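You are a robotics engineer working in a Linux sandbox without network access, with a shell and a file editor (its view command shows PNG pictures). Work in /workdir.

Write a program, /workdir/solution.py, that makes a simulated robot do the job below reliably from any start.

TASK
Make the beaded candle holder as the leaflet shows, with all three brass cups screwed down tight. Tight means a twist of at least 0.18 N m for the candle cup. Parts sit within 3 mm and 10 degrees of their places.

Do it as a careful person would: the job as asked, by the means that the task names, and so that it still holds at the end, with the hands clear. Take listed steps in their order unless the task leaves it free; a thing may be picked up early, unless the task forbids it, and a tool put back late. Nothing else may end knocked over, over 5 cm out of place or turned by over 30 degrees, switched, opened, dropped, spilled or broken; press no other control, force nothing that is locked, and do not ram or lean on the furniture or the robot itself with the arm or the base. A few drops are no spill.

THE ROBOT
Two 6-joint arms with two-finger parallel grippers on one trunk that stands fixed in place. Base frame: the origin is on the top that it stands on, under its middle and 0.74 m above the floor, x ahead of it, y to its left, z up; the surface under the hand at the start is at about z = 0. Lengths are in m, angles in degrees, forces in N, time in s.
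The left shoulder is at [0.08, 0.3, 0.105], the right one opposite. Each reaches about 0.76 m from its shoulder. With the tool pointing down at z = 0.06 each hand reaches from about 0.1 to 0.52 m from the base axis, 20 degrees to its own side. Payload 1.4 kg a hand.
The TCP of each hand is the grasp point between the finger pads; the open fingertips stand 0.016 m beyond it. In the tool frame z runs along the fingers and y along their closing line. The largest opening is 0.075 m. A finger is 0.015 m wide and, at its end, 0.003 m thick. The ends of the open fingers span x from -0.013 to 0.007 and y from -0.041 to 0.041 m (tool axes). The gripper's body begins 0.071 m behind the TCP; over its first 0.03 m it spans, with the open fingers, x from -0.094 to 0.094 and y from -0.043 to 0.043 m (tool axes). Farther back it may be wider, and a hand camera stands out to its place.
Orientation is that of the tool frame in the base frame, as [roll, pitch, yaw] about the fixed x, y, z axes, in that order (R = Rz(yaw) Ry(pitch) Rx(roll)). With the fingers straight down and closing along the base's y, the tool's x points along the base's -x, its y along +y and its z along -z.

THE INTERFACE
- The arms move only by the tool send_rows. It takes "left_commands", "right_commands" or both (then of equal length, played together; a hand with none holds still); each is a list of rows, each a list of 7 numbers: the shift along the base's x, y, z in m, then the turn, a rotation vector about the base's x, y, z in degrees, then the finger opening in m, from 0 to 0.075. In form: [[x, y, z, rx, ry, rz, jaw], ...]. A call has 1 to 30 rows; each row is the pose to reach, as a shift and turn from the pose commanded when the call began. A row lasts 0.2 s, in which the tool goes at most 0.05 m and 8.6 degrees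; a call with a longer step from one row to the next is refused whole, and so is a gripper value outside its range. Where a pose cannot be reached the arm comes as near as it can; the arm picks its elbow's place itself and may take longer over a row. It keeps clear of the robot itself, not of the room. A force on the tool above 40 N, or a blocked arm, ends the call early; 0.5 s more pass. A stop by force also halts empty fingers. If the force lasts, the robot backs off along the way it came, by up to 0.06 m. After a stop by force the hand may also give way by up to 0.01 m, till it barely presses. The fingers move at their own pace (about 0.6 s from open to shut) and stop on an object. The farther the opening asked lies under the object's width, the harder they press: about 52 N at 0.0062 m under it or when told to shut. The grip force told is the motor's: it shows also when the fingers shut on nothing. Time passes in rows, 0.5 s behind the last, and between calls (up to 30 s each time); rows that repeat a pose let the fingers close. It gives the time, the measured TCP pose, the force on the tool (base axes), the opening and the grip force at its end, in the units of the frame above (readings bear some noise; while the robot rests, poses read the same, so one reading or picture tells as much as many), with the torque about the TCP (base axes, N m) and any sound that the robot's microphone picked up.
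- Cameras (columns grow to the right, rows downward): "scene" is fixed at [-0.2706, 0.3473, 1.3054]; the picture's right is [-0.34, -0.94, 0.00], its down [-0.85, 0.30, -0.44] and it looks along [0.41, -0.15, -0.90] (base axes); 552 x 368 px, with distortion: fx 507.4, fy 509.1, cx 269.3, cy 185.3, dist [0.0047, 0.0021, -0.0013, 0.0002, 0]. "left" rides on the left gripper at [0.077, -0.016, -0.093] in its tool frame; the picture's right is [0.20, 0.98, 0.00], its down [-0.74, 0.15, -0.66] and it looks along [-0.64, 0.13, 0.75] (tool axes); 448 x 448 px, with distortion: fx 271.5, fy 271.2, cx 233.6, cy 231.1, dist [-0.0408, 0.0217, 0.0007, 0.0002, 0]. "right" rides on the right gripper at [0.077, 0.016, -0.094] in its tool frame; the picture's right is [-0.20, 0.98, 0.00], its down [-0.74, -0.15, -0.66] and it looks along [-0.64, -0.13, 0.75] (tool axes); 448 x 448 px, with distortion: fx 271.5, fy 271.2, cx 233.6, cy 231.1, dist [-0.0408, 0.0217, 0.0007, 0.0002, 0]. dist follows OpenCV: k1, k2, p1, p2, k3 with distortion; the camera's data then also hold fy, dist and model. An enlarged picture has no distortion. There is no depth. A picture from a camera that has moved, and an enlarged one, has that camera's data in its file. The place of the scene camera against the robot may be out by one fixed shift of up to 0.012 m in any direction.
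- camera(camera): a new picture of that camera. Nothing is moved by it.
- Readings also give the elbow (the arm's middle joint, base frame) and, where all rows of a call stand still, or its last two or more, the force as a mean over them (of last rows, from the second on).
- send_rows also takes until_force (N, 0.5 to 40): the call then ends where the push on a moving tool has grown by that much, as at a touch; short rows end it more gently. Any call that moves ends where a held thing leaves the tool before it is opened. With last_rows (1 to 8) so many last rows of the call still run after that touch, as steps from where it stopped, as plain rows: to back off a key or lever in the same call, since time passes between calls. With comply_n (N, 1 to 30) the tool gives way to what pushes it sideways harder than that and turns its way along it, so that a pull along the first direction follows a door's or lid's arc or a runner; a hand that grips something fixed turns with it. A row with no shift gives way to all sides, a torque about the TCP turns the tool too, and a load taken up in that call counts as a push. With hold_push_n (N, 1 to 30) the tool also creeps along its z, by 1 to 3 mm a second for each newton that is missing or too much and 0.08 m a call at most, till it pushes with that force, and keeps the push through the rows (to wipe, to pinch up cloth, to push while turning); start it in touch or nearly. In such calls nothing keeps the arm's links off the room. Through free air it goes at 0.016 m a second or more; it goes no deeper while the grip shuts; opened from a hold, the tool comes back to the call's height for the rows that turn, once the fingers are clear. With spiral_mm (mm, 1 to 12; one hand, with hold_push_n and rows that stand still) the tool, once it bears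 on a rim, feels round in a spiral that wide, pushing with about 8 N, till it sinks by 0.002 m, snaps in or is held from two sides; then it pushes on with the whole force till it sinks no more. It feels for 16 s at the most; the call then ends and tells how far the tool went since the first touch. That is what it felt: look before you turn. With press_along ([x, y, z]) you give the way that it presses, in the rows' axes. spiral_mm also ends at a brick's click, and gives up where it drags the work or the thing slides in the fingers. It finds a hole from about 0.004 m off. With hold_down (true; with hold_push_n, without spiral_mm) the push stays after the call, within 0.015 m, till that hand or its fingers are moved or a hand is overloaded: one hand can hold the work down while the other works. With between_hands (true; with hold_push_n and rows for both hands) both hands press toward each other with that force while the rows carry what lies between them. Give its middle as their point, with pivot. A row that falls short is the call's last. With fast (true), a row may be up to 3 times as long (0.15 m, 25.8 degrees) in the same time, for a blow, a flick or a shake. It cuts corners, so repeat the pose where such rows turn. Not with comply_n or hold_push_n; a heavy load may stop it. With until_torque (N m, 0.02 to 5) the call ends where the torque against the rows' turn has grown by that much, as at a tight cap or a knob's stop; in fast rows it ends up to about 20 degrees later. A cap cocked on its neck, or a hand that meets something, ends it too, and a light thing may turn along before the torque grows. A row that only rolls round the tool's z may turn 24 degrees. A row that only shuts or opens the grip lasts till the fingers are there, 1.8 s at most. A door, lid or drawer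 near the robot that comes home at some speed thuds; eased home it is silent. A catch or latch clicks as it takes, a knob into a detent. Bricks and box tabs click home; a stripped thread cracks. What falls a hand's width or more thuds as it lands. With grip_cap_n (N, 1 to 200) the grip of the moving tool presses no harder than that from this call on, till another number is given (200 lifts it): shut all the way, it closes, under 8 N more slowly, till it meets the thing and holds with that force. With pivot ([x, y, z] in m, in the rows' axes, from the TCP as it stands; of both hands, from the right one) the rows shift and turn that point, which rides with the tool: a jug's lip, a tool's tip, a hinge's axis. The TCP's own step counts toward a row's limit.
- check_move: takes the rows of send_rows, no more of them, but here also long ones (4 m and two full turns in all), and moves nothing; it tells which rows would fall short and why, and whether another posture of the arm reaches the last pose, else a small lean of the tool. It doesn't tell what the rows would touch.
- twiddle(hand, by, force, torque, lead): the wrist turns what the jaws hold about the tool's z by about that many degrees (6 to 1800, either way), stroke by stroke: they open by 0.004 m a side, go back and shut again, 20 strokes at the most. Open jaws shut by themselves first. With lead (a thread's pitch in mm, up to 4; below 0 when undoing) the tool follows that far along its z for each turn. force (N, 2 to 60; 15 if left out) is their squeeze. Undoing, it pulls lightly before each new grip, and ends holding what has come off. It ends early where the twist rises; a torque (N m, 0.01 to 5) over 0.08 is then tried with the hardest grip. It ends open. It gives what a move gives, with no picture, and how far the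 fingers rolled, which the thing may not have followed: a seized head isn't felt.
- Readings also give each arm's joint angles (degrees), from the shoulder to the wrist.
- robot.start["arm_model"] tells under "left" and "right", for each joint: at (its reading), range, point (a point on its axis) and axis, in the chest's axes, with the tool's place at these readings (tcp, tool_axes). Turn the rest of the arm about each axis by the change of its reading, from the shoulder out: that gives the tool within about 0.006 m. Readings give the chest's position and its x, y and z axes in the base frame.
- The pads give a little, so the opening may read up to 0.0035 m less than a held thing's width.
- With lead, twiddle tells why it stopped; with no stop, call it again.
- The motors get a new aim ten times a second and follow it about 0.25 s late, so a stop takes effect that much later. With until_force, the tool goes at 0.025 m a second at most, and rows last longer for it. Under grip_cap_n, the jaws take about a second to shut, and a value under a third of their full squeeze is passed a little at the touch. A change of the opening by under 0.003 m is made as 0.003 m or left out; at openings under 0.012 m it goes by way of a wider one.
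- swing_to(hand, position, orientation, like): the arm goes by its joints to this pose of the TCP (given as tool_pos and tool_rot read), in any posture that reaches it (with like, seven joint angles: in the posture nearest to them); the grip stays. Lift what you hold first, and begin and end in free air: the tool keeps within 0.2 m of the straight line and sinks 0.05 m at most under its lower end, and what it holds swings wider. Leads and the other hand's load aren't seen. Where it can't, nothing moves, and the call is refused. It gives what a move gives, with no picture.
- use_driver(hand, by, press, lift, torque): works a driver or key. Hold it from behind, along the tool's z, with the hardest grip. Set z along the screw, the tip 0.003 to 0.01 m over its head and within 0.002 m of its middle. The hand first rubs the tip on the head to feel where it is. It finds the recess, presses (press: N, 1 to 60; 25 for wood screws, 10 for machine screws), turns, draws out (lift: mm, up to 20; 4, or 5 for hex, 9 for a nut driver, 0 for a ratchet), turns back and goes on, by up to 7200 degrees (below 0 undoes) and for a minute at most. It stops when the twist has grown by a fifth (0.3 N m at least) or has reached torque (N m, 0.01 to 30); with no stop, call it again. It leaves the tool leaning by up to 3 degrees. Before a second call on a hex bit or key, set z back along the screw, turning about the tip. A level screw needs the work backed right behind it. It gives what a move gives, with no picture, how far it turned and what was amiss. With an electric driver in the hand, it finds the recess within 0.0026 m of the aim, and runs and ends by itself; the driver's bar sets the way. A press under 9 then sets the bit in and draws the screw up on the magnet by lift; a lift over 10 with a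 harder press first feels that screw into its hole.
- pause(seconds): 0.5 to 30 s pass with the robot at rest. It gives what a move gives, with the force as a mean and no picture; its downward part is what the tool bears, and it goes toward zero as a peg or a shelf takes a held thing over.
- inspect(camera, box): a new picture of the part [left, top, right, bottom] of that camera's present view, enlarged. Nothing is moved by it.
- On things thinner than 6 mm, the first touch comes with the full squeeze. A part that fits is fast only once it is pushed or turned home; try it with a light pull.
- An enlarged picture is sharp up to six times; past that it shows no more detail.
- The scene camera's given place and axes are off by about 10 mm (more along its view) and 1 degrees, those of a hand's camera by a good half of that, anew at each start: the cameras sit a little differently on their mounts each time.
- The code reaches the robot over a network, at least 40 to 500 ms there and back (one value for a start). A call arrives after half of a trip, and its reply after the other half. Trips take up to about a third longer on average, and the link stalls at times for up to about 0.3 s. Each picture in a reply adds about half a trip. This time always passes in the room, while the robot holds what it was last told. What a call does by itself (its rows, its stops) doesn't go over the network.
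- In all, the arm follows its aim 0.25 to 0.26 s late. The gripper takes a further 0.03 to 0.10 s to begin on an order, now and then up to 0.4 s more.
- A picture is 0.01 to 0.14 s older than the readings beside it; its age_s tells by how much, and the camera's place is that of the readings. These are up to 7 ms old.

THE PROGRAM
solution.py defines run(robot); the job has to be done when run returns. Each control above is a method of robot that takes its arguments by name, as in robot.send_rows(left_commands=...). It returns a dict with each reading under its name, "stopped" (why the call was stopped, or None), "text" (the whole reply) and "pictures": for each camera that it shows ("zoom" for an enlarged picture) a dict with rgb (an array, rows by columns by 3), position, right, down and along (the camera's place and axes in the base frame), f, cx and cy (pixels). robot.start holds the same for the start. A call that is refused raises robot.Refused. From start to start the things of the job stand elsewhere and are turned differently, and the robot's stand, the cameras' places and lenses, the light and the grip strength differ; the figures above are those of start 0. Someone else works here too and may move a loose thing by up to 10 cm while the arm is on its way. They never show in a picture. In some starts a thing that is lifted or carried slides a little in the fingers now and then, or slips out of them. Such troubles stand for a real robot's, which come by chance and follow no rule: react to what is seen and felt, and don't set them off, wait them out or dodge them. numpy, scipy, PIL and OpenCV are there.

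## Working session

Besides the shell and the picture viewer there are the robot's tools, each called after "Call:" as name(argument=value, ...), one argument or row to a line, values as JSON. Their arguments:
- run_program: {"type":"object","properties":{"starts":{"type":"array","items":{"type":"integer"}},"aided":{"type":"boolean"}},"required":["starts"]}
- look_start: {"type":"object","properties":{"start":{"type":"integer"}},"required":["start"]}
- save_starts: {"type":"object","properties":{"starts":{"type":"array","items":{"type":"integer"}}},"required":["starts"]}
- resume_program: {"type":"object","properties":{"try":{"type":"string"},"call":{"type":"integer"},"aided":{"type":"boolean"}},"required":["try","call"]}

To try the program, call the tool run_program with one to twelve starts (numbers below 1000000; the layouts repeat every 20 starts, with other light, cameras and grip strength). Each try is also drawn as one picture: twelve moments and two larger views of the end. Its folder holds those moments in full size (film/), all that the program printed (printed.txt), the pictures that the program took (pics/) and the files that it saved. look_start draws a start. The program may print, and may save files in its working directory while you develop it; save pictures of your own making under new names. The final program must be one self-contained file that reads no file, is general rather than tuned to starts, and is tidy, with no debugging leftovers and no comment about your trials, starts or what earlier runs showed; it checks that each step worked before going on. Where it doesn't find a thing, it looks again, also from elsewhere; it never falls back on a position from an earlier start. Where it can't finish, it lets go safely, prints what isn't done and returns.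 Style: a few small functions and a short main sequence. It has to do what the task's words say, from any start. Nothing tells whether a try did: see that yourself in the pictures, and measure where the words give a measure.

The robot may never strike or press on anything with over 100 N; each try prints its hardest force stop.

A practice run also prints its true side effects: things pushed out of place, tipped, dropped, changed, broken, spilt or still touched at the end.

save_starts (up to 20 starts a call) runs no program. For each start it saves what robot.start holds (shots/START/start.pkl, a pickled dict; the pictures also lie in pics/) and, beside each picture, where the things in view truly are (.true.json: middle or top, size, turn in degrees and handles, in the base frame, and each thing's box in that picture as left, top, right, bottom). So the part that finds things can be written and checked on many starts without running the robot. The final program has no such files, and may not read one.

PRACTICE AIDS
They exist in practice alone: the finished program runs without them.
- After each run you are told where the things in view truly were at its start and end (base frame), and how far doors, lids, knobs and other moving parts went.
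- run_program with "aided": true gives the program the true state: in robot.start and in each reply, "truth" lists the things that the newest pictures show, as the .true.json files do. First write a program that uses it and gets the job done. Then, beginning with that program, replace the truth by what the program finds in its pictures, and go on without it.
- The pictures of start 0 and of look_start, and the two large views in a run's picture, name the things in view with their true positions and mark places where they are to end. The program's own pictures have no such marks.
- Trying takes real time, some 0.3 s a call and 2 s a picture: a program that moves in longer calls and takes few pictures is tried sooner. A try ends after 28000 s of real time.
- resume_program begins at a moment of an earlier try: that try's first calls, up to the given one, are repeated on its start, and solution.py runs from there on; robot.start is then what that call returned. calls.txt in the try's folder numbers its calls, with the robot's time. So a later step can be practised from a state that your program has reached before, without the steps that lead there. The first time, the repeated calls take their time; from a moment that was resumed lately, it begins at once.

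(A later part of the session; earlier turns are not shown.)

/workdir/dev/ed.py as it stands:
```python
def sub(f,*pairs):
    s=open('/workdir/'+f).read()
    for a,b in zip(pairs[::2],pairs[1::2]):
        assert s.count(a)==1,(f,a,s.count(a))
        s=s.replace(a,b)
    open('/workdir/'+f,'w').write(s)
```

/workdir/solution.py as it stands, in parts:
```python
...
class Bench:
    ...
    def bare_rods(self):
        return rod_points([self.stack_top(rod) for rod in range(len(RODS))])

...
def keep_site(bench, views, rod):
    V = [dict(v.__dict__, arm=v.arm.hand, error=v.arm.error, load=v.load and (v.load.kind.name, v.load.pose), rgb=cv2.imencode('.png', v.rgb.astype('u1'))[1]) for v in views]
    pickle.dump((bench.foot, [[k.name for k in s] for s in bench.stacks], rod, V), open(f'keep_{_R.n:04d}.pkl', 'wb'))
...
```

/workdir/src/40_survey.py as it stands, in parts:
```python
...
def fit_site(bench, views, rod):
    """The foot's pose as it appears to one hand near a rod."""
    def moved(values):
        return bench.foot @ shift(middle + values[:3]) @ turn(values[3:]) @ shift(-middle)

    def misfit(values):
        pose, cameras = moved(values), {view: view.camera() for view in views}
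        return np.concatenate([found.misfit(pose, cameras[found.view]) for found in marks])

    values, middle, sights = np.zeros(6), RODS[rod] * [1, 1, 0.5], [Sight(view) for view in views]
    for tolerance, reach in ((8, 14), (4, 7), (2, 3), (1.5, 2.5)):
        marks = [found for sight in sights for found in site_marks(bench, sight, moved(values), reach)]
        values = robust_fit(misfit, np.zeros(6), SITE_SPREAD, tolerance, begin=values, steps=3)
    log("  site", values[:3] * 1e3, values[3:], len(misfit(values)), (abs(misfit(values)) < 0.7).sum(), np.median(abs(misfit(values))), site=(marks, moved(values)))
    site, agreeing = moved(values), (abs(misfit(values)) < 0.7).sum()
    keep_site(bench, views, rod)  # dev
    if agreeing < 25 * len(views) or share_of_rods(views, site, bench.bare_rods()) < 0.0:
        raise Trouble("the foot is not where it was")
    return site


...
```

```bash
cd /workdir; cat src/7*.py src/8*.py src/9*.py 2>/dev/null; grep -h "  rods" runs/057_*/log.txt | awk '{print $NF, $(NF-1)}' | sort -n | head -12
```

```text
# ---------------------------------------------------------------- putting parts on the rods

# Aims ahead of a rod and beside it, try after try. The soft arm gives way outward as it pushes down.
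AIMS = np.array([(-0.3, 0), (1.5, 0), (-2.3, 0), (-0.5, 2), (-0.5, -2), (-4.3, 0), (3.3, 0)]) / 1000
PICTURE_MARGIN = 45  # pixels that a part needs between its middle and the picture's edge
CUP_AIM_SLOPE = np.array([-0.00012, 0])  # a cup's aim moves by this for each degree that the fingers lean more


def stand_by(bench, arm, rod, load):
    """Brings the hand before a rod. Returns its heading and a picture from there."""
    ease, least, most = best_headings(bench, arm, rod, load)
    if ease <= 0:
        raise Trouble("the rod is out of reach")
    travel(bench, arm, waiting(bench.foot, rod, load.kind, (least + most) / 2) @ inverse(load.pose))
    return (least + most) / 2, arm.look()


def hole_at(arm, site, rod):
    """Where the lower end of the held part's hole is, from a rod's tip."""
    return apply(inverse(site) @ arm.pose() @ arm.load.pose, Z * -arm.load.kind.height / 2) - RODS[rod]


def align(bench, arm, rod, heading, view, aside):
    """Brings the held part just over a rod's tip. Returns the foot's pose as seen from there."""
    def goal(site, over):
        return on_rod(site, rod, arm.load.kind.height / 2 + over, heading) @ shift([*aside, 0]) @ inverse(arm.load.pose)

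    first = fit_site(bench, [view], rod)
    arm.glide(goal(first, OVER_TIP + 0.004), 0.008)
    arm.settle(goal(first, OVER_TIP), 0.001, 2)
    site = fit_site(bench, [view, arm.look()], rod)
    look_at_load(arm)
    log("  est", *[hole_at(arm, s, rod) * 1e3 for s in (bench.foot, first, site, site)], heading, truth=(arm, rod))
    arm.settle(goal(site, 0.0045), 0.0006, 4)
    log("  aligned", hole_at(arm, site, rod) * 1e3, truth=(arm, rod))
    return site


def push_on(arm, site, rod, depth, enough):
    """Lowers the held part's hole to a depth under a rod's tip. Where it is held up, it is pushed on in small
    circles, for its chamfer to find the tip. Then the push is eased."""
    pressed = 0
    for radius in (0, 0.002):
        start, way = arm.pose(), depth + hole_at(arm, site, rod)[2]
        if way > depth - enough - 0.001:
            turns = np.linspace(0, 4 * np.pi, 17 if radius else 8)[1:]
            path = [[radius * (np.cos(a) - 1), radius * np.sin(a), -way * a / turns[-1]] for a in turns] + [Z * -way]
            ahead = turn(Z * (bearing(start[:3, 1]) - 90))
            arm.play([arm.joints_for(shift(apply(ahead, step)) @ start) for step in path], until_force=25)
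            pressed += way - (start - arm.pose())[2, 3]
            log("  push", hole_at(arm, site, rod) * 1e3, pressed * 1e3, arm.force(), truth=(arm, rod))
    if pressed > 0.005:
        arm.lift(pressed - 0.004)


def put_on(bench, arm, rod):
    """Sets the held part's hole onto a rod. Returns the foot's pose as seen from there."""
    depth, enough = (0.008, 0.003) if arm.load.kind is CUP else (0.01, 0.0055)
    for aside in AIMS:
        heading, view = stand_by(bench, arm, rod, arm.load)
        look_at_load(arm)
        if not fit_for_rod(bench, arm, rod):
            break
        if arm.load.kind is CUP:
            aside = aside + CUP_AIM_SLOPE * (lean_of(arm.load) - ROD_LEANS[0])
        site = align(bench, arm, rod, heading, view, aside)
        upright = arm.load.pose[:3, 2]
        push_on(arm, site, rod, depth, enough)
        look_at_load(arm)
        hole = hole_at(arm, site, rod)
        log("  bottom", hole * 1e3, truth=(arm, rod))
        if hole[2] < -enough and np.hypot(*hole[:2]) < 0.005 and angle_between(upright, arm.load.pose[:3, 2]) < 14:
            return site
        arm.lift(0.03)
        look_at_load(arm)
    raise Trouble(f"the {arm.load.kind.name} does not go onto the rod")


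def slide_down(bench, arm, rod):
    """Takes a bead that is on a rod down in stages, as far as the hand can go or till it is held up."""
    kind, start, drop = arm.load.kind, arm.pose(), 0
    to_seat = (start @ arm.load.pose)[2, 3] - bench.stack_top(rod) - kind.height / 2 - 0.003
    hand = hand_spheres(arm, kind.grip_width + JAW_ROOM)
    for further in np.linspace(0, max(to_seat, 0), 25):
        if merit(bench, arm, [shift(Z * -further) @ start], hand, [rod]) < 0.15:
            break
        drop = further
    log("  slide", drop * 1e3, to_seat * 1e3)
    for further in np.linspace(0, drop, int(drop / 0.02) + 2)[1:]:
        stage = shift(Z * -further) @ start
        arm.lower(stage, 0.004)
        if gap(arm.pose(), stage) > 0.007:
            log("HELD UP", further * 1e3)
            break


def views_of_seat(bench, arm, kind, rod, lean):
    """Pictures from up to three sides of a rod, each from so far back that it shows the next part's place."""
    _, least, most = best_headings(bench, arm, rod, Part(kind, inverse(kind.grip(lean))))
    seat, view = apply(bench.foot, RODS[rod] + Z * seat_height(bench, rod, kind)), arm.wide_view
    for aside, leaning in ((0, 0), (25, 5), (-25, 5)):
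        near = waiting(bench.foot, rod, kind, (least + most) / 2 + aside) @ turn(Y * -leaning)
        for pose in (near @ shift(X * -back) @ kind.grip(lean) for back in np.arange(0, 0.13, 0.015)):
            in_view = view.project(seat, pose @ view.mount())[1] > PICTURE_MARGIN
            if in_view and merit(bench, arm, [pose], hand_spheres(arm, arm.jaw)) > 0:
                travel(bench, arm, pose)
                yield arm.look()
                break


def find_on_rod(bench, kind, rod):
    """Looks for a part on top of a rod's stack.
    Returns the arm, its lean, the foot's pose and the part's height over its place, or None."""
    _, arm, lean = min(rod_options(bench, kind, rod), key=lambda option: gap(option[1].pose(), bench.foot) // 0.35)
    arm.set_jaw(0.06)
    for view in views_of_seat(bench, arm, kind, rod, lean):
        site = fit_site(bench, [view], rod)
        seat = on_rod(site, rod, seat_height(bench, rod, kind), 0)
        pose = find_part(arm, kind, seat[:3, 3], 0.008, [np.eye(4)])
        if pose is not None and np.hypot(*(pose - seat)[:2, 3]) < 0.006 and -0.005 < (pose - seat)[2, 3] < 0.008:
            log("SEEN", kind.name, rod, (pose - seat)[:3, 3] * 1e3)
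            return arm, lean, site, (pose - seat)[2, 3]


# ---------------------------------------------------------------- screwing

CUP_CAUGHT, CUP_SEATED = 0.013, 0.009  # heights of a cup's middle over the tip at the thread's two ends
TURN_FORCE, TIGHTENING_FORCES = 24, (55, 65, 75)
SEATED_TORQUE = 0.13
TIGHT_TORQUES = {4: 0.29, 2: 0.42}  # as a mean of so many readings, which are noisy


class Strokes:
    """A hand that turns the cup on a rod clockwise, from its first to its last heading and again."""

    def __init__(self, bench, arm, rod, site):
        self.arm, self.rod, self.site, self.turned = arm, rod, site, 0
        _, self.last, self.first = best_headings(bench, arm, rod, arm.load)
        if self.first is None:
            raise Trouble("there is no room to turn the cup")

    def heading(self):
        return self.last + (bearing((self.arm.pose() @ self.arm.load.pose)[:3, 1]) - self.last + 30) % 360 - 120

    def pose(self, heading):
        height = max(CUP_CAUGHT - self.turned / 360e3, CUP_SEATED)
        return on_rod(self.site, self.rod, height, heading) @ inverse(self.arm.load.pose)

    def swing(self, end, **options):
        start = self.heading()
        headings = [*np.linspace(start, end, int(abs(end - start) / 6) + 2)[1:], end]
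        return self.arm.play([self.arm.joints_for(self.pose(heading)) for heading in headings], **options)

    def square_up(self):
        """Makes the next grips square, and so high that the fingertips stay clear of the cup's dish."""
        load = self.arm.load
        load.pose = shift(Y * load.pose[1, 3]) @ inverse(shift(Z * 0.002) @ CUP.grip(lean_of(load)))

    def go_back(self):
        self.arm.set_jaw(CUP.grip_width + 0.01)
        self.swing(self.first)
        self.arm.settle(self.pose(self.first), 0.001, 2)

    def regrip(self, force):
        self.go_back()
        self.arm.set_jaw(0, force)
        if not held_across(self.arm):
            raise Trouble("the cup is not between the fingers")

    def stroke(self):
        """Tells whether the stroke met resistance."""
        start, stopped = self.heading(), self.swing(self.last, until_torque=SEATED_TORQUE)
        self.turned += start - self.heading()
        log("  stroke", self.turned, np.array(self.arm.reply[self.arm.hand + "_moment"]) * 100, self.arm.force(), self.arm.opening(), (self.arm.pose() - self.pose(self.heading()))[:3, 3] * 1e3, (stopped or "")[:50], truth=(self.arm, self.rod))
        return bool(stopped)

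    def twists(self, steps, friction=np.inf):
        """Turns on in small steps, at most till the cup is tight. Gives the twist read after each."""
        found = []
        while len(found) < steps and not tight(found, friction):
            axis = shift((self.arm.pose() @ self.arm.load.pose)[:3, 3])
            self.arm.glide(axis @ turn(Z * -3.5) @ inverse(axis) @ self.arm.pose())
            found.append(self.arm.reply[self.arm.hand + "_moment"][2])
            log("   step", found[-1], self.heading(), self.arm.force(), self.arm.opening(), truth=(self.arm, self.rod))
        log("  twists", friction, np.array(found) * 100, truth=(self.arm, self.rod))
        return found


def tight(twists, friction):
    return any(len(twists) >= count and np.mean(twists[-count:]) - friction > least
               for count, least in TIGHT_TORQUES.items())


def screw_down(bench, arm, rod, site):
    """Turns the held cup down its thread and tightens it."""
    strokes, forces = Strokes(bench, arm, rod, site), list(TIGHTENING_FORCES)
    seated = strokes.stroke()
    strokes.square_up()
    strokes.go_back()
    friction = np.median(strokes.twists(7))
    for _ in range(50):
        if seated or strokes.turned > 1700:
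            strokes.regrip(forces[0])
            twists = strokes.twists(15, friction)
            if tight(twists, friction):
                return
            seated = np.mean(twists[-6:]) - friction > SEATED_TORQUE
            forces = forces[1:] if seated else forces
        if not forces or strokes.turned > 2400:
            break
        if not seated:
            strokes.regrip(TURN_FORCE)
            seated = strokes.stroke()
    raise Trouble("the cup does not get tight")


def grip_on_rod(arm, lean, site, rod, height):
    """Takes hold again of a cup that is on a rod at a height over its place."""
    grasp = on_rod(site, rod, CUP_SEATED + height, bearing(arm.pose()[:3, 1]) - 90) @ CUP.grip(lean)
    arm.glide(shift(Z * 0.03) @ grasp, 0.008)
    arm.glide(grasp, 0.005)
    arm.settle(grasp, 0.001)
    arm.set_jaw(0, TURN_FORCE)
    arm.load = Part(CUP, inverse(CUP.grip(lean)))


# ---------------------------------------------------------------- the job

ATTEMPTS = 10
MISHAPS = (Trouble, ValueError, cv2.error)  # the last two come of pictures or poses that make no sense


def clear_hands(bench):
    """Lifts the hands out of the work and stands down what they still hold."""
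    for arm in bench.arms:
        arm.lift(np.clip(0.21 - arm.pose()[2, 3], 0, 0.05))
        if arm.load and arm.opening() < EMPTY:
            let_go(arm)
        if arm.load:
            stand_down(bench, arm, [])


def finish(bench, arm, rod, site):
    """Takes a held part that is on a rod to its place. Whatever happens, the hand lets go and withdraws."""
    start = arm.pose()
    try:
        if arm.load.kind is CUP:
            screw_down(bench, arm, rod, site)
        else:
            slide_down(bench, arm, rod)
    finally:
        let_go(arm)
        arm.lift((start - arm.pose())[2, 3] + 0.028)


def add_part(bench, kind, rod, after_trouble):
    """Gets a part to its place and looks whether it is there. After trouble it begins by taking stock."""
    there = None
    if after_trouble:
        clear_hands(bench)
        list_parts(bench, look_round(bench))
        there = find_on_rod(bench, kind, rod)
    else:
        log("STEP", kind.name, rod, state=bench)
        bench.tried = []
    if not there:
        arm = fetch(bench, kind, rod)
        finish(bench, arm, rod, put_on(bench, arm, rod))
    elif kind is CUP:
        arm, lean, site, height = there
        grip_on_rod(arm, lean, site, rod, height)
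        finish(bench, arm, rod, site)
    there = find_on_rod(bench, kind, rod)
    if not there or kind is CUP and there[-1] > 0.003:
        raise Trouble(f"the {kind.name} is not in its place")
    bench.stacks[rod].append(kind)


def park(bench):
    clear_hands(bench)
    for arm in bench.arms:
        travel(bench, arm, arm.rest())


def persist(step, attempts):
    """Repeats a step till it works, telling it whether it has failed before. Tells whether it worked."""
    for count in range(attempts):
        try:
            step(count > 0)
            return True
        except MISHAPS as trouble:
            print("Trouble:", trouble)
    return False


def run(robot):
    bench, to_do = Bench(robot), list(ORDER)
    if persist(lambda again: survey(bench), 3):
        while to_do and persist(lambda again: add_part(bench, *to_do[0], again), ATTEMPTS):
            to_do.pop(0)
        if not persist(lambda again: park(bench), 3):
            print("Not done: drawing the hands back")
    for kind, rod in to_do:
        print(f"Not done: the {kind.name} on the {('short', 'middle', 'long')[rod]} rod")
0.55 26
0.56 47
0.60 13
0.64 13
0.67 6
0.68 10
0.70 11
0.70 11
0.70 21
0.70 8
0.70 8
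0.71 19
```

```bash
cd /workdir/dev; python - <<'E'
from ed import sub
sub('src/40_survey.py', "    keep_site(bench, views, rod)  # dev\n", "", "bench.bare_rods()) < 0.0:", "bench.bare_rods()) < 0.4:")
E
python strip.py; cp ../solution.py final_v6.py; diff final_v5.py final_v6.py; cat mock.py | head -150; cat msum.py
```

```text
1762 lines
big calibrate 28
undefined set()
429,432c429,436
< def rod_marks(view, pose, reach, covered=(FOOT_TOP,) * 3):
<     """Finds the middle of the rods above the heights up to which they are covered."""
<     points = np.array([[x, y, z] for (x, y, tip), low in zip(RODS, covered)
<                        for z in np.arange(tip - 0.002, min(low + 0.002, tip - 0.003), -0.003)])
---
> def rod_points(covered=(FOOT_TOP,) * 3):
>     """Points along the rods, above the heights up to which they are covered."""
>     return np.array([[x, y, z] for (x, y, tip), low in zip(RODS, covered)
>                      for z in np.arange(tip - 0.002, min(low + 0.002, tip - 0.003), -0.003)])
> 
> 
> def rod_marks(view, pose, points, reach):
>     """Finds the middle of the rods at the given points."""
444a449,458
> def share_of_rods(views, pose, points):
>     """The share of those points on the rods that should be in sight at which the pictures show a rod.
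>     Where only a few should be in sight, it stays high."""
>     shown = expected = 12
>     for view in views:
>         shown += (abs(rod_marks(view, pose, points, 2.5).misfit(pose, view.camera())) < 1.5).sum()
>         expected += (sample(view.open_sight(), view.project(apply(pose, points))) > 0.99).sum()
>     return shown / expected
> 
> 
459c473
< def best_place(plan, pattern, turns, near=None, within=0.05):
---
> def best_place(plan, pattern, turns, near, within):
473,474c487,488
< def spot_foot(views, turns=range(-12, 13, 3), near=None, within=0.05):
<     """Rough place of the foot: a gap of its size in the felt."""
---
> def spot_foot(views, turns=range(-12, 13, 3), near=None):
>     """How clearly the pictures show a gap of the foot's size in the felt, and its rough place."""
480,481c494,501
<     score, place = best_place(felt, pattern, turns, near, within)
<     return place if score > 0.9 else None
---
>     return best_place(felt, pattern, turns, near, 0.07)
> 
> 
> def find_foot(views, turns=range(-12, 13, 3)):
>     clearness, place = spot_foot(views, turns)
>     if clearness < 0.6:
>         raise Trouble("the foot is not to be seen")
>     return place
508c528
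<                  if np.linalg.norm(pair[1] - pair[0] - guess[1] + guess[0]) < 0.15 * np.ptp(guess[:, 0]) + 3]
---
>                  if np.linalg.norm(pair[1] - pair[0] - guess[1] + guess[0]) < 0.28 * np.ptp(guess[:, 0]) + 3]
529c549
< def calibrate(arms, views, tips, foot):
---
> def calibrate(arms, views, tips):
544c564,565
<     start = np.concatenate([foot, np.zeros(3 + 17 * len(arms))])
---
>     rough = {arm: find_foot([view for view in views if view.arm is arm]) for arm in arms}
>     start = np.concatenate([np.mean(list(rough.values()), axis=0), np.zeros(3 + 17 * len(arms))])
547c568
<     marks = [(view, [(0, rough_foot_marks(view, foot))]) for view in views]
---
>     marks = [(view, [(0, rough_foot_marks(view, rough[view.arm]))]) for view in views]
552c573,574
<             marks = [(view, [(0, foot_marks(view, foot_pose, reach)), (0, rod_marks(view, foot_pose, reach)),
---
>             marks = [(view, [(0, foot_marks(view, foot_pose, reach)),
>                              (0, rod_marks(view, foot_pose, rod_points(), reach)),
554,555c576
<     left = misfit(values, marks)
<     return foot_pose, board_pose, len(left), np.median(abs(left))
---
>     return foot_pose, board_pose
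560c581
<     place = spot_foot([view], near=foot, within=0.07)
---
>     clearness, place = spot_foot([view], near=foot)
562c583
<     pose = level_pose(foot if place is None else place)
---
>     pose = level_pose(place if clearness else foot)
565c586
<     return Marks(view, points, pixels, normals, (sample(view.open_sight(), pixels) > 0.99) & (place is not None))
---
>     return Marks(view, points, pixels, normals, (sample(view.open_sight(), pixels) > 0.99) & (clearness > 0.9))
827a849,851
>     def bare_rods(self):
>         return rod_points([self.stack_top(rod) for rod in range(len(RODS))])
> 
1055c1079
<     views, tips, foot, spread = [], [], None, next(bench.lookouts)
---
>     views, tips, spread = [], [], next(bench.lookouts)
1062,1064c1086
<         foot = spot_foot(views) if foot is None else foot
<         if foot is None:
<             raise Trouble("the foot is not to be seen")
---
>         foot = find_foot([view for view in views if view.arm is bench.arms[0]])
1067,1069c1089,1092
<     bench.foot, bench.board, count, misfit = calibrate(bench.arms, views, tips, foot)
<     if count < 1500 or misfit > 0.8:
<         raise Trouble("the pictures of the foot do not agree")
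---
>     bench.foot, bench.board = calibrate(bench.arms, views, tips)
>     for arm in bench.arms:
>         if share_of_rods([view for view in views if view.arm is arm], bench.foot, rod_points()) < 0.6:
>             raise Trouble(f"the {arm.hand} hand's pictures of the rods do not agree")
1077c1100
<     found = [rod_marks(view, pose, reach, [bench.stack_top(rod) for rod in range(len(RODS))])]
---
>     found = [rod_marks(view, pose, bench.bare_rods(), reach)]
1100c1123,1124
<     if (abs(misfit(values)) < 0.7).sum() < 25 * len(views):
---
>     site, agreeing = moved(values), (abs(misfit(values)) < 0.7).sum()
>     if agreeing < 25 * len(views) or share_of_rods(views, site, bench.bare_rods()) < 0.4:
1102c1126
<     return moved(values)
---
>     return site
1113,1115c1137
<     place = spot_foot(views + facing, bearing(bench.foot[:3, 0]) + np.arange(-24, 25, 3))
<     if place is None:
<         raise Trouble("the foot is not to be seen")
---
>     place = find_foot(views + facing, bearing(bench.foot[:3, 0]) + np.arange(-24, 25, 3))
1522c1544
<     """Takes a bead that is on a rod as far down as the hand can go."""
---
>     """Takes a bead that is on a rod down in stages, as far as the hand can go or till it is held up."""
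1530c1552,1556
<     arm.lower(shift(Z * -drop) @ start, 0.004)
---
>     for further in np.linspace(0, drop, int(drop / 0.02) + 2)[1:]:
>         stage = shift(Z * -further) @ start
>         arm.lower(stage, 0.004)
>         if gap(arm.pose(), stage) > 0.007:
>             break
"""kinematic fuzz: python mock.py FIRST LAST MODE [v]   MODE: 0 = layouts, no troubles; 1 = layouts + troubles; 2 = random layouts + troubles"""
import os; os.environ['OMP_NUM_THREADS']=os.environ['OPENBLAS_NUM_THREADS']='1'
exec(open("/workdir/dev/off.py").read())
import collections, traceback
from scipy.spatial.transform import Rotation as Rot
cv2.setNumThreads(1)
K={k.name:k for k in KINDS}
VERB=sys.argv[4:]==['v']
def tilt_of(p): return angle_between(p[:3,2],Z)
def log(*a,**k):
    if VERB and a and a[0] in('STEP','pick','stand','SEEN'): print_(W.n,*[np.round(x,1) if isinstance(x,(np.ndarray,float)) else x for x in a])
print_=print
def print(*a):
    W.events.append(' '.join(map(str,a)))
    if VERB: print_(W.n,'**',*a, where())
def where(): 
    e=sys.exc_info()[2]
    return '>'.join(f.name for f in traceback.extract_tb(e)[2:]) if e else ''
def rest_on(kind,xy,tilt,az):
    R=turn(Z*az)@turn(Y*tilt); z=W.bench.ground(np.array([*xy,0]))-apply(R,kind.points)[:,2].min()
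    return shift([*xy,z])@R
def random_tilt(kind,rng):
    if kind is CUP: return rng.choice([0,50,50,110]) if W.wild else rng.choice([0,50])
    if kind is DISC: return rng.choice([0,0,0,90])
    return rng.choice([0,rng.uniform(45,135)])
class World:
    class Refused(Exception): pass
    def __init__(s,seed,mode):
        global W; W=s; s.rng=rng=np.random.default_rng(seed); s.mode=mode; s.n=0; s.events=[]; s.worst=(1,None); s.wild=mode>2
        T=truth(seed); f=[t for t in T if t['name']=='slate foot'][0]['centre']
        if mode>1: f=[rng.choice([.305,.355]),rng.choice([.035,.085,.135,.185,.235])]
        f=np.array(f[:2])+rng.normal(0,.004,2)
        b=s.bench=Bench.__new__(Bench); b.foot=level_pose([*f,0]); b.board=b.foot.copy(); b.loose=[]; b.stacks=[[],[],[]]
        b.leaflet=level_pose([f[0]+.167,f[1]+rng.uniform(-.05,.05),rng.uniform(-4,4)])
        b.arms=[mkarm(h,rng.normal(0,1,17)*[.3,.4,.4,2.2,1.5,2.5,.005,.003,.003,0,0,0,0,0,0,0,0]) for h in SHOULDER]
        s.arm=dict(zip(SHOULDER,b.arms))
        want=[k for k,_ in ORDER]
        if mode<2:
            for t in T:
                if t['name'] in K and K[t['name']] in want:
                    k=K[t['name']]; want.remove(k); b.loose.append(Part(k,rest_on(k,t['centre'][:2],t['tilt'],rng.uniform(0,360))))
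        for k in want: s.drop(k,None,0,tilt=random_tilt(k,rng) if rng.random()<.35 else 0,apart=.02)
        s.q={'left':np.array([-.4,25.2,75.2,80.5,0,0]),'right':np.array([11.9,25.2,74.1,81.9,0,-11.9])}
        st=pickle.load(open(f'/workdir/shots/{seed%20}/start.pkl','rb'))
        for h in SHOULDER:
            a=mkarm(h); a.reply=st; s.q[h]=backward(shift(-SHOULDER[h])@a.read_pose())
        s.jaw={h:.075 for h in SHOULDER}; s.held={h:None for h in SHOULDER}; s.turned=0; s.tight=[]
        s.start=s.reading()
    def drop(s,kind,near,spread,tilt=None,apart=.003):
        b=s.bench
        for i in range(2000):
            xy=near[:2]+s.rng.uniform(-1,1,2)*spread*(1+i/50) if near is not None else s.rng.uniform([.11,-.29],[.55,.58])
            p=np.array([*xy,0.]); p[2]=b.ground(p)
            if b.distance(p[None]+Z*.015)[0]>kind.bulk+apart and p[2]<.02 and .11<p[0]<.56 and -.3<p[1]<.6 and np.hypot(*xy)>.15 and (p[2]>0 or b.ground(p+rings([(kind.bulk,0)],8)).max()==0): break
        b.loose.append(Part(kind,rest_on(kind,xy,random_tilt(kind,s.rng) if tilt is None else tilt,s.rng.uniform(0,360)))); return b.loose[-1]
    def tool(s,h): return s.arm[h].pose_at(s.q[h])
    def reading(s,stopped=None):
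        r={'stopped':stopped,'text':'','pictures':{'left':None,'right':None}}
        for h in SHOULDER:
            p=shift(SHOULDER[h])@forward(s.q[h])
            r.update({h+'_tool_pos':p[:3,3],h+'_tool_rot':Rot.from_matrix(p[:3,:3]).as_euler('xyz',degrees=True),h+'_opening':s.jaw[h],h+'_wrist_force':[0,0,0],h+'_moment':[0,0,.5*(s.turned>=300 and s.held[h] is not None)]})
        return r
    def on_rod(s,h):
        if s.held[h]:
            p=s.tool(h)@s.held[h].pose
            for r,tip in enumerate(apply(s.bench.foot,RODS)):
                if np.hypot(*(p[:2,3]-tip[:2]))<.007 and p[2,3]-s.held[h].kind.height/2<tip[2]: return r
    def send_rows(s,left_commands=None,right_commands=None,**o):
        s.n+=1; h='left' if left_commands else 'right'; rows=np.array(left_commands or right_commands); b=s.bench; rng=s.rng
        if s.n>6000: raise SystemExit('endless')
        o0=shift(SHOULDER[h])@forward(s.q[h]); last=o0; stopped=None
        stop_at=rng.integers(len(rows)) if s.mode and rng.random()<.006 and abs(rows[:,:3]).max()>0 and s.on_rod(h) is None else -1
        for n,row in enumerate(rows):
            p=turn(row[3:6])@o0; p[:3,3]=o0[:3,3]+row[:3]
            if gap(p,last)>.05 or np.linalg.norm(rotation_vector(p@inverse(last)))>8.6: raise s.Refused('long step')
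            last=p; q=backward(shift(-SHOULDER[h])@p)
            if joint_room(q)<-1.0: s.events.append(f'LIMIT {h} {q.round(0)} '+'>'.join(f.name for f in traceback.extract_stack()[-6:-3]))
            if joint_room(q)<-3: break
            if s.held[h] and s.held[h].kind is CUP and s.on_rod(h) is not None:
                s.turned+=-rotation_vector(s.arm[h].pose_at(q)@inverse(s.tool(h)))[2]
                if s.turned>=300 and 'until_torque' in o: stopped='torque'; s.q[h]=q; break
            s.q[h]=q
            if n%3==0: s.check(h)
            if n==stop_at: stopped='mock stop'; break
        jaw=rows[-1,6]
        if s.held[h] and jaw>0: s.release(h)
        if jaw==0 and not s.held[h] and s.jaw[h]>0: s.grab(h)
        if not s.held[h]: s.jaw[h]=jaw
        elif s.mode and s.on_rod(h) is None and abs(rows[:,:3]).max()>.03:
            u=rng.random()
            if u<.015: s.drop(s.held[h].kind,s.tool(h)[:3,3],.06); s.held[h]=None; s.jaw[h]=0; stopped='left the fingers'
            elif u<.06: s.held[h].pose=shift(rng.normal(0,.002,3)*[1,0,1])@s.held[h].pose@turn(Y*rng.normal(0,10))
        if s.mode and abs(rows[:,:3]).max()>.1 and rng.random()<.03 and b.loose:
            p=b.loose.pop(rng.integers(len(b.loose))); s.drop(p.kind,p.pose[:3,3],.07,apart=.01)
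        return s.reading(stopped)
    def check(s,h):
        b=s.bench; arm=s.arm[h]; t=s.tool(h)[:3,3]
        ign=[p for p in b.loose if np.linalg.norm(p.pose[:3,3]-t)<.035]+[r for r,tip in enumerate(apply(b.foot,RODS)) if np.hypot(*(tip-t)[:2])<.03]
        hand=hand_spheres(arm,s.jaw[h]); c=b.clearance(arm,s.q[h],hand,ign)[0]
        if c<s.worst[0] and (s.mode<2 or s.n>4): s.worst=(c,s.n,'>'.join(f.name for f in traceback.extract_stack()[-8:-4]))
    def grab(s,h):
        b=s.bench; t=s.tool(h); at=apply(t,Z*.008)
        for p in b.loose:
            if np.linalg.norm(p.pose[:3,3]-at)<.022:
                b.loose.remove(p); s.held[h]=Part(p.kind,inverse(t)@p.pose); s.turned=0
                s.jaw[h]=p.kind.grip_width-.002 if abs(s.held[h].pose[1,2])<.4 else np.ptp(s.held[h].points()[:,1])-.002; return
        for r,tip in enumerate(apply(b.foot,RODS)):
            if b.stacks[r][-1:]==[CUP] and np.linalg.norm(tip+Z*.02-at)<.02:
                b.stacks[r].pop(); s.held[h]=Part(CUP,inverse(t)@shift(tip+Z*.01)); s.jaw[h]=CUP.grip_width-.002
    def release(s,h):
        r=s.on_rod(h); k=s.held[h].kind; p=s.tool(h)@s.held[h].pose; s.held[h]=None
        if r is not None: s.bench.stacks[r].append(k)
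        else:
            t=tilt_of(p); t=min(t,180-t) if k is not CUP else t
            if t<25: s.bench.loose.append(Part(k,rest_on(k,p[:2,3],0,0)))
            else: s.drop(k,p[:3,3],.01)
_st=pickle.load(open('/workdir/shots/0/start.pkl','rb')); _V={}
for h in SHOULDER:
    a=mkarm(h); a.reply=_st; a.swing=0; _V[h]=View(a,_st['pictures'][h]).__dict__
View.__init__=lambda v,arm,p:v.__dict__.update(_V[arm.hand],arm=arm)
Arm.look=lambda a:None
def fingertip_marks(arm): return []
def spot_foot(v,*a): return np.array([*W.bench.foot[:2,3],0])
def calibrate(arms,*a):
    for a,b in zip(arms,W.bench.arms): a.error=b.error.copy()
    return W.bench.foot,W.bench.board,3000,.3
def spot_leaflet(*a): return W.bench.leaflet
def spot_parts(bench,views): return [(.5,p.kind,np.array([*p.pose[:2,3],bench.ground(p.pose[:3,3])])+W.rng.normal(0,.003,3)*[1,1,0]) for p in W.bench.loose]
def fit_site(*a): return W.bench.foot
def find_part(arm,kind,point,span,turns):
    for p in W.bench.loose+[Part(p.kind,W.bench.foot@p.pose) for p in W.bench.stacked()]:
        if p.kind is kind and np.linalg.norm(p.pose[:3,3]-point)<span+.004: return p.pose
def look_at_load(arm):
    check_grip(arm); kind,pose=arm.load.kind,W.held[arm.hand].pose
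    if kind is not CUP and pose[:3, 2] @ [-0.3, 0, -1] < 0: pose = pose @ turn(X * 180)
    arm.load = Part(kind, pose @ turn(Z * (bearing(pose[1, :3]) - 90))); W.held[arm.hand].pose=arm.load.pose
if __name__=='__main__':
    for seed in range(int(sys.argv[1]),int(sys.argv[2])+1):
        t0=time.time(); w=World(seed,int(sys.argv[3]))
        try: run(w)
        except (Exception,SystemExit) as e: w.events.append('CRASH '+traceback.format_exc()[-400:])
        ok=[[k for k,r in ORDER if r==n] for n in range(3)]==w.bench.stacks
        c=collections.Counter(e.replace('Trouble: ','') for e in w.events if 'mock stop' not in e and 'not where it was' not in e and 'left the fingers' not in e and 'Not done' not in e)
        print_(seed,'ok' if ok else 'FAIL',w.n,f'{time.time()-t0:.0f}s',len(w.events),np.round(w.worst[0]*1e3),w.worst[1:] if w.worst[0]<0 else '',dict(c),flush=True)
        if VERB: print_(w.bench.foot[:2,3],[(p.kind.name,p.pose[:3,3].round(3),round(tilt_of(p.pose))) for p in w.bench.loose],w.worst)
import sys,re,collections,ast
C=collections.Counter();n=0
for f in sys.argv[1:]:
    for l in open(f):
        n+=1; w=l.split()
        if '{' not in l: print(l[:200]); continue
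        d=ast.literal_eval(l[l.index('{'):])
        for k in d: C[re.sub(r'(large|small|disc|round|faceted) bead','bead',re.sub(r'\[.*?\]','',k))[:110]]+=1
        if w[1]!='ok' or float(w[5])<-4: print(f[-6:-4],l[:330].rstrip())
print(n,'runs'); [print(v,k) for k,v in C.most_common()]
```

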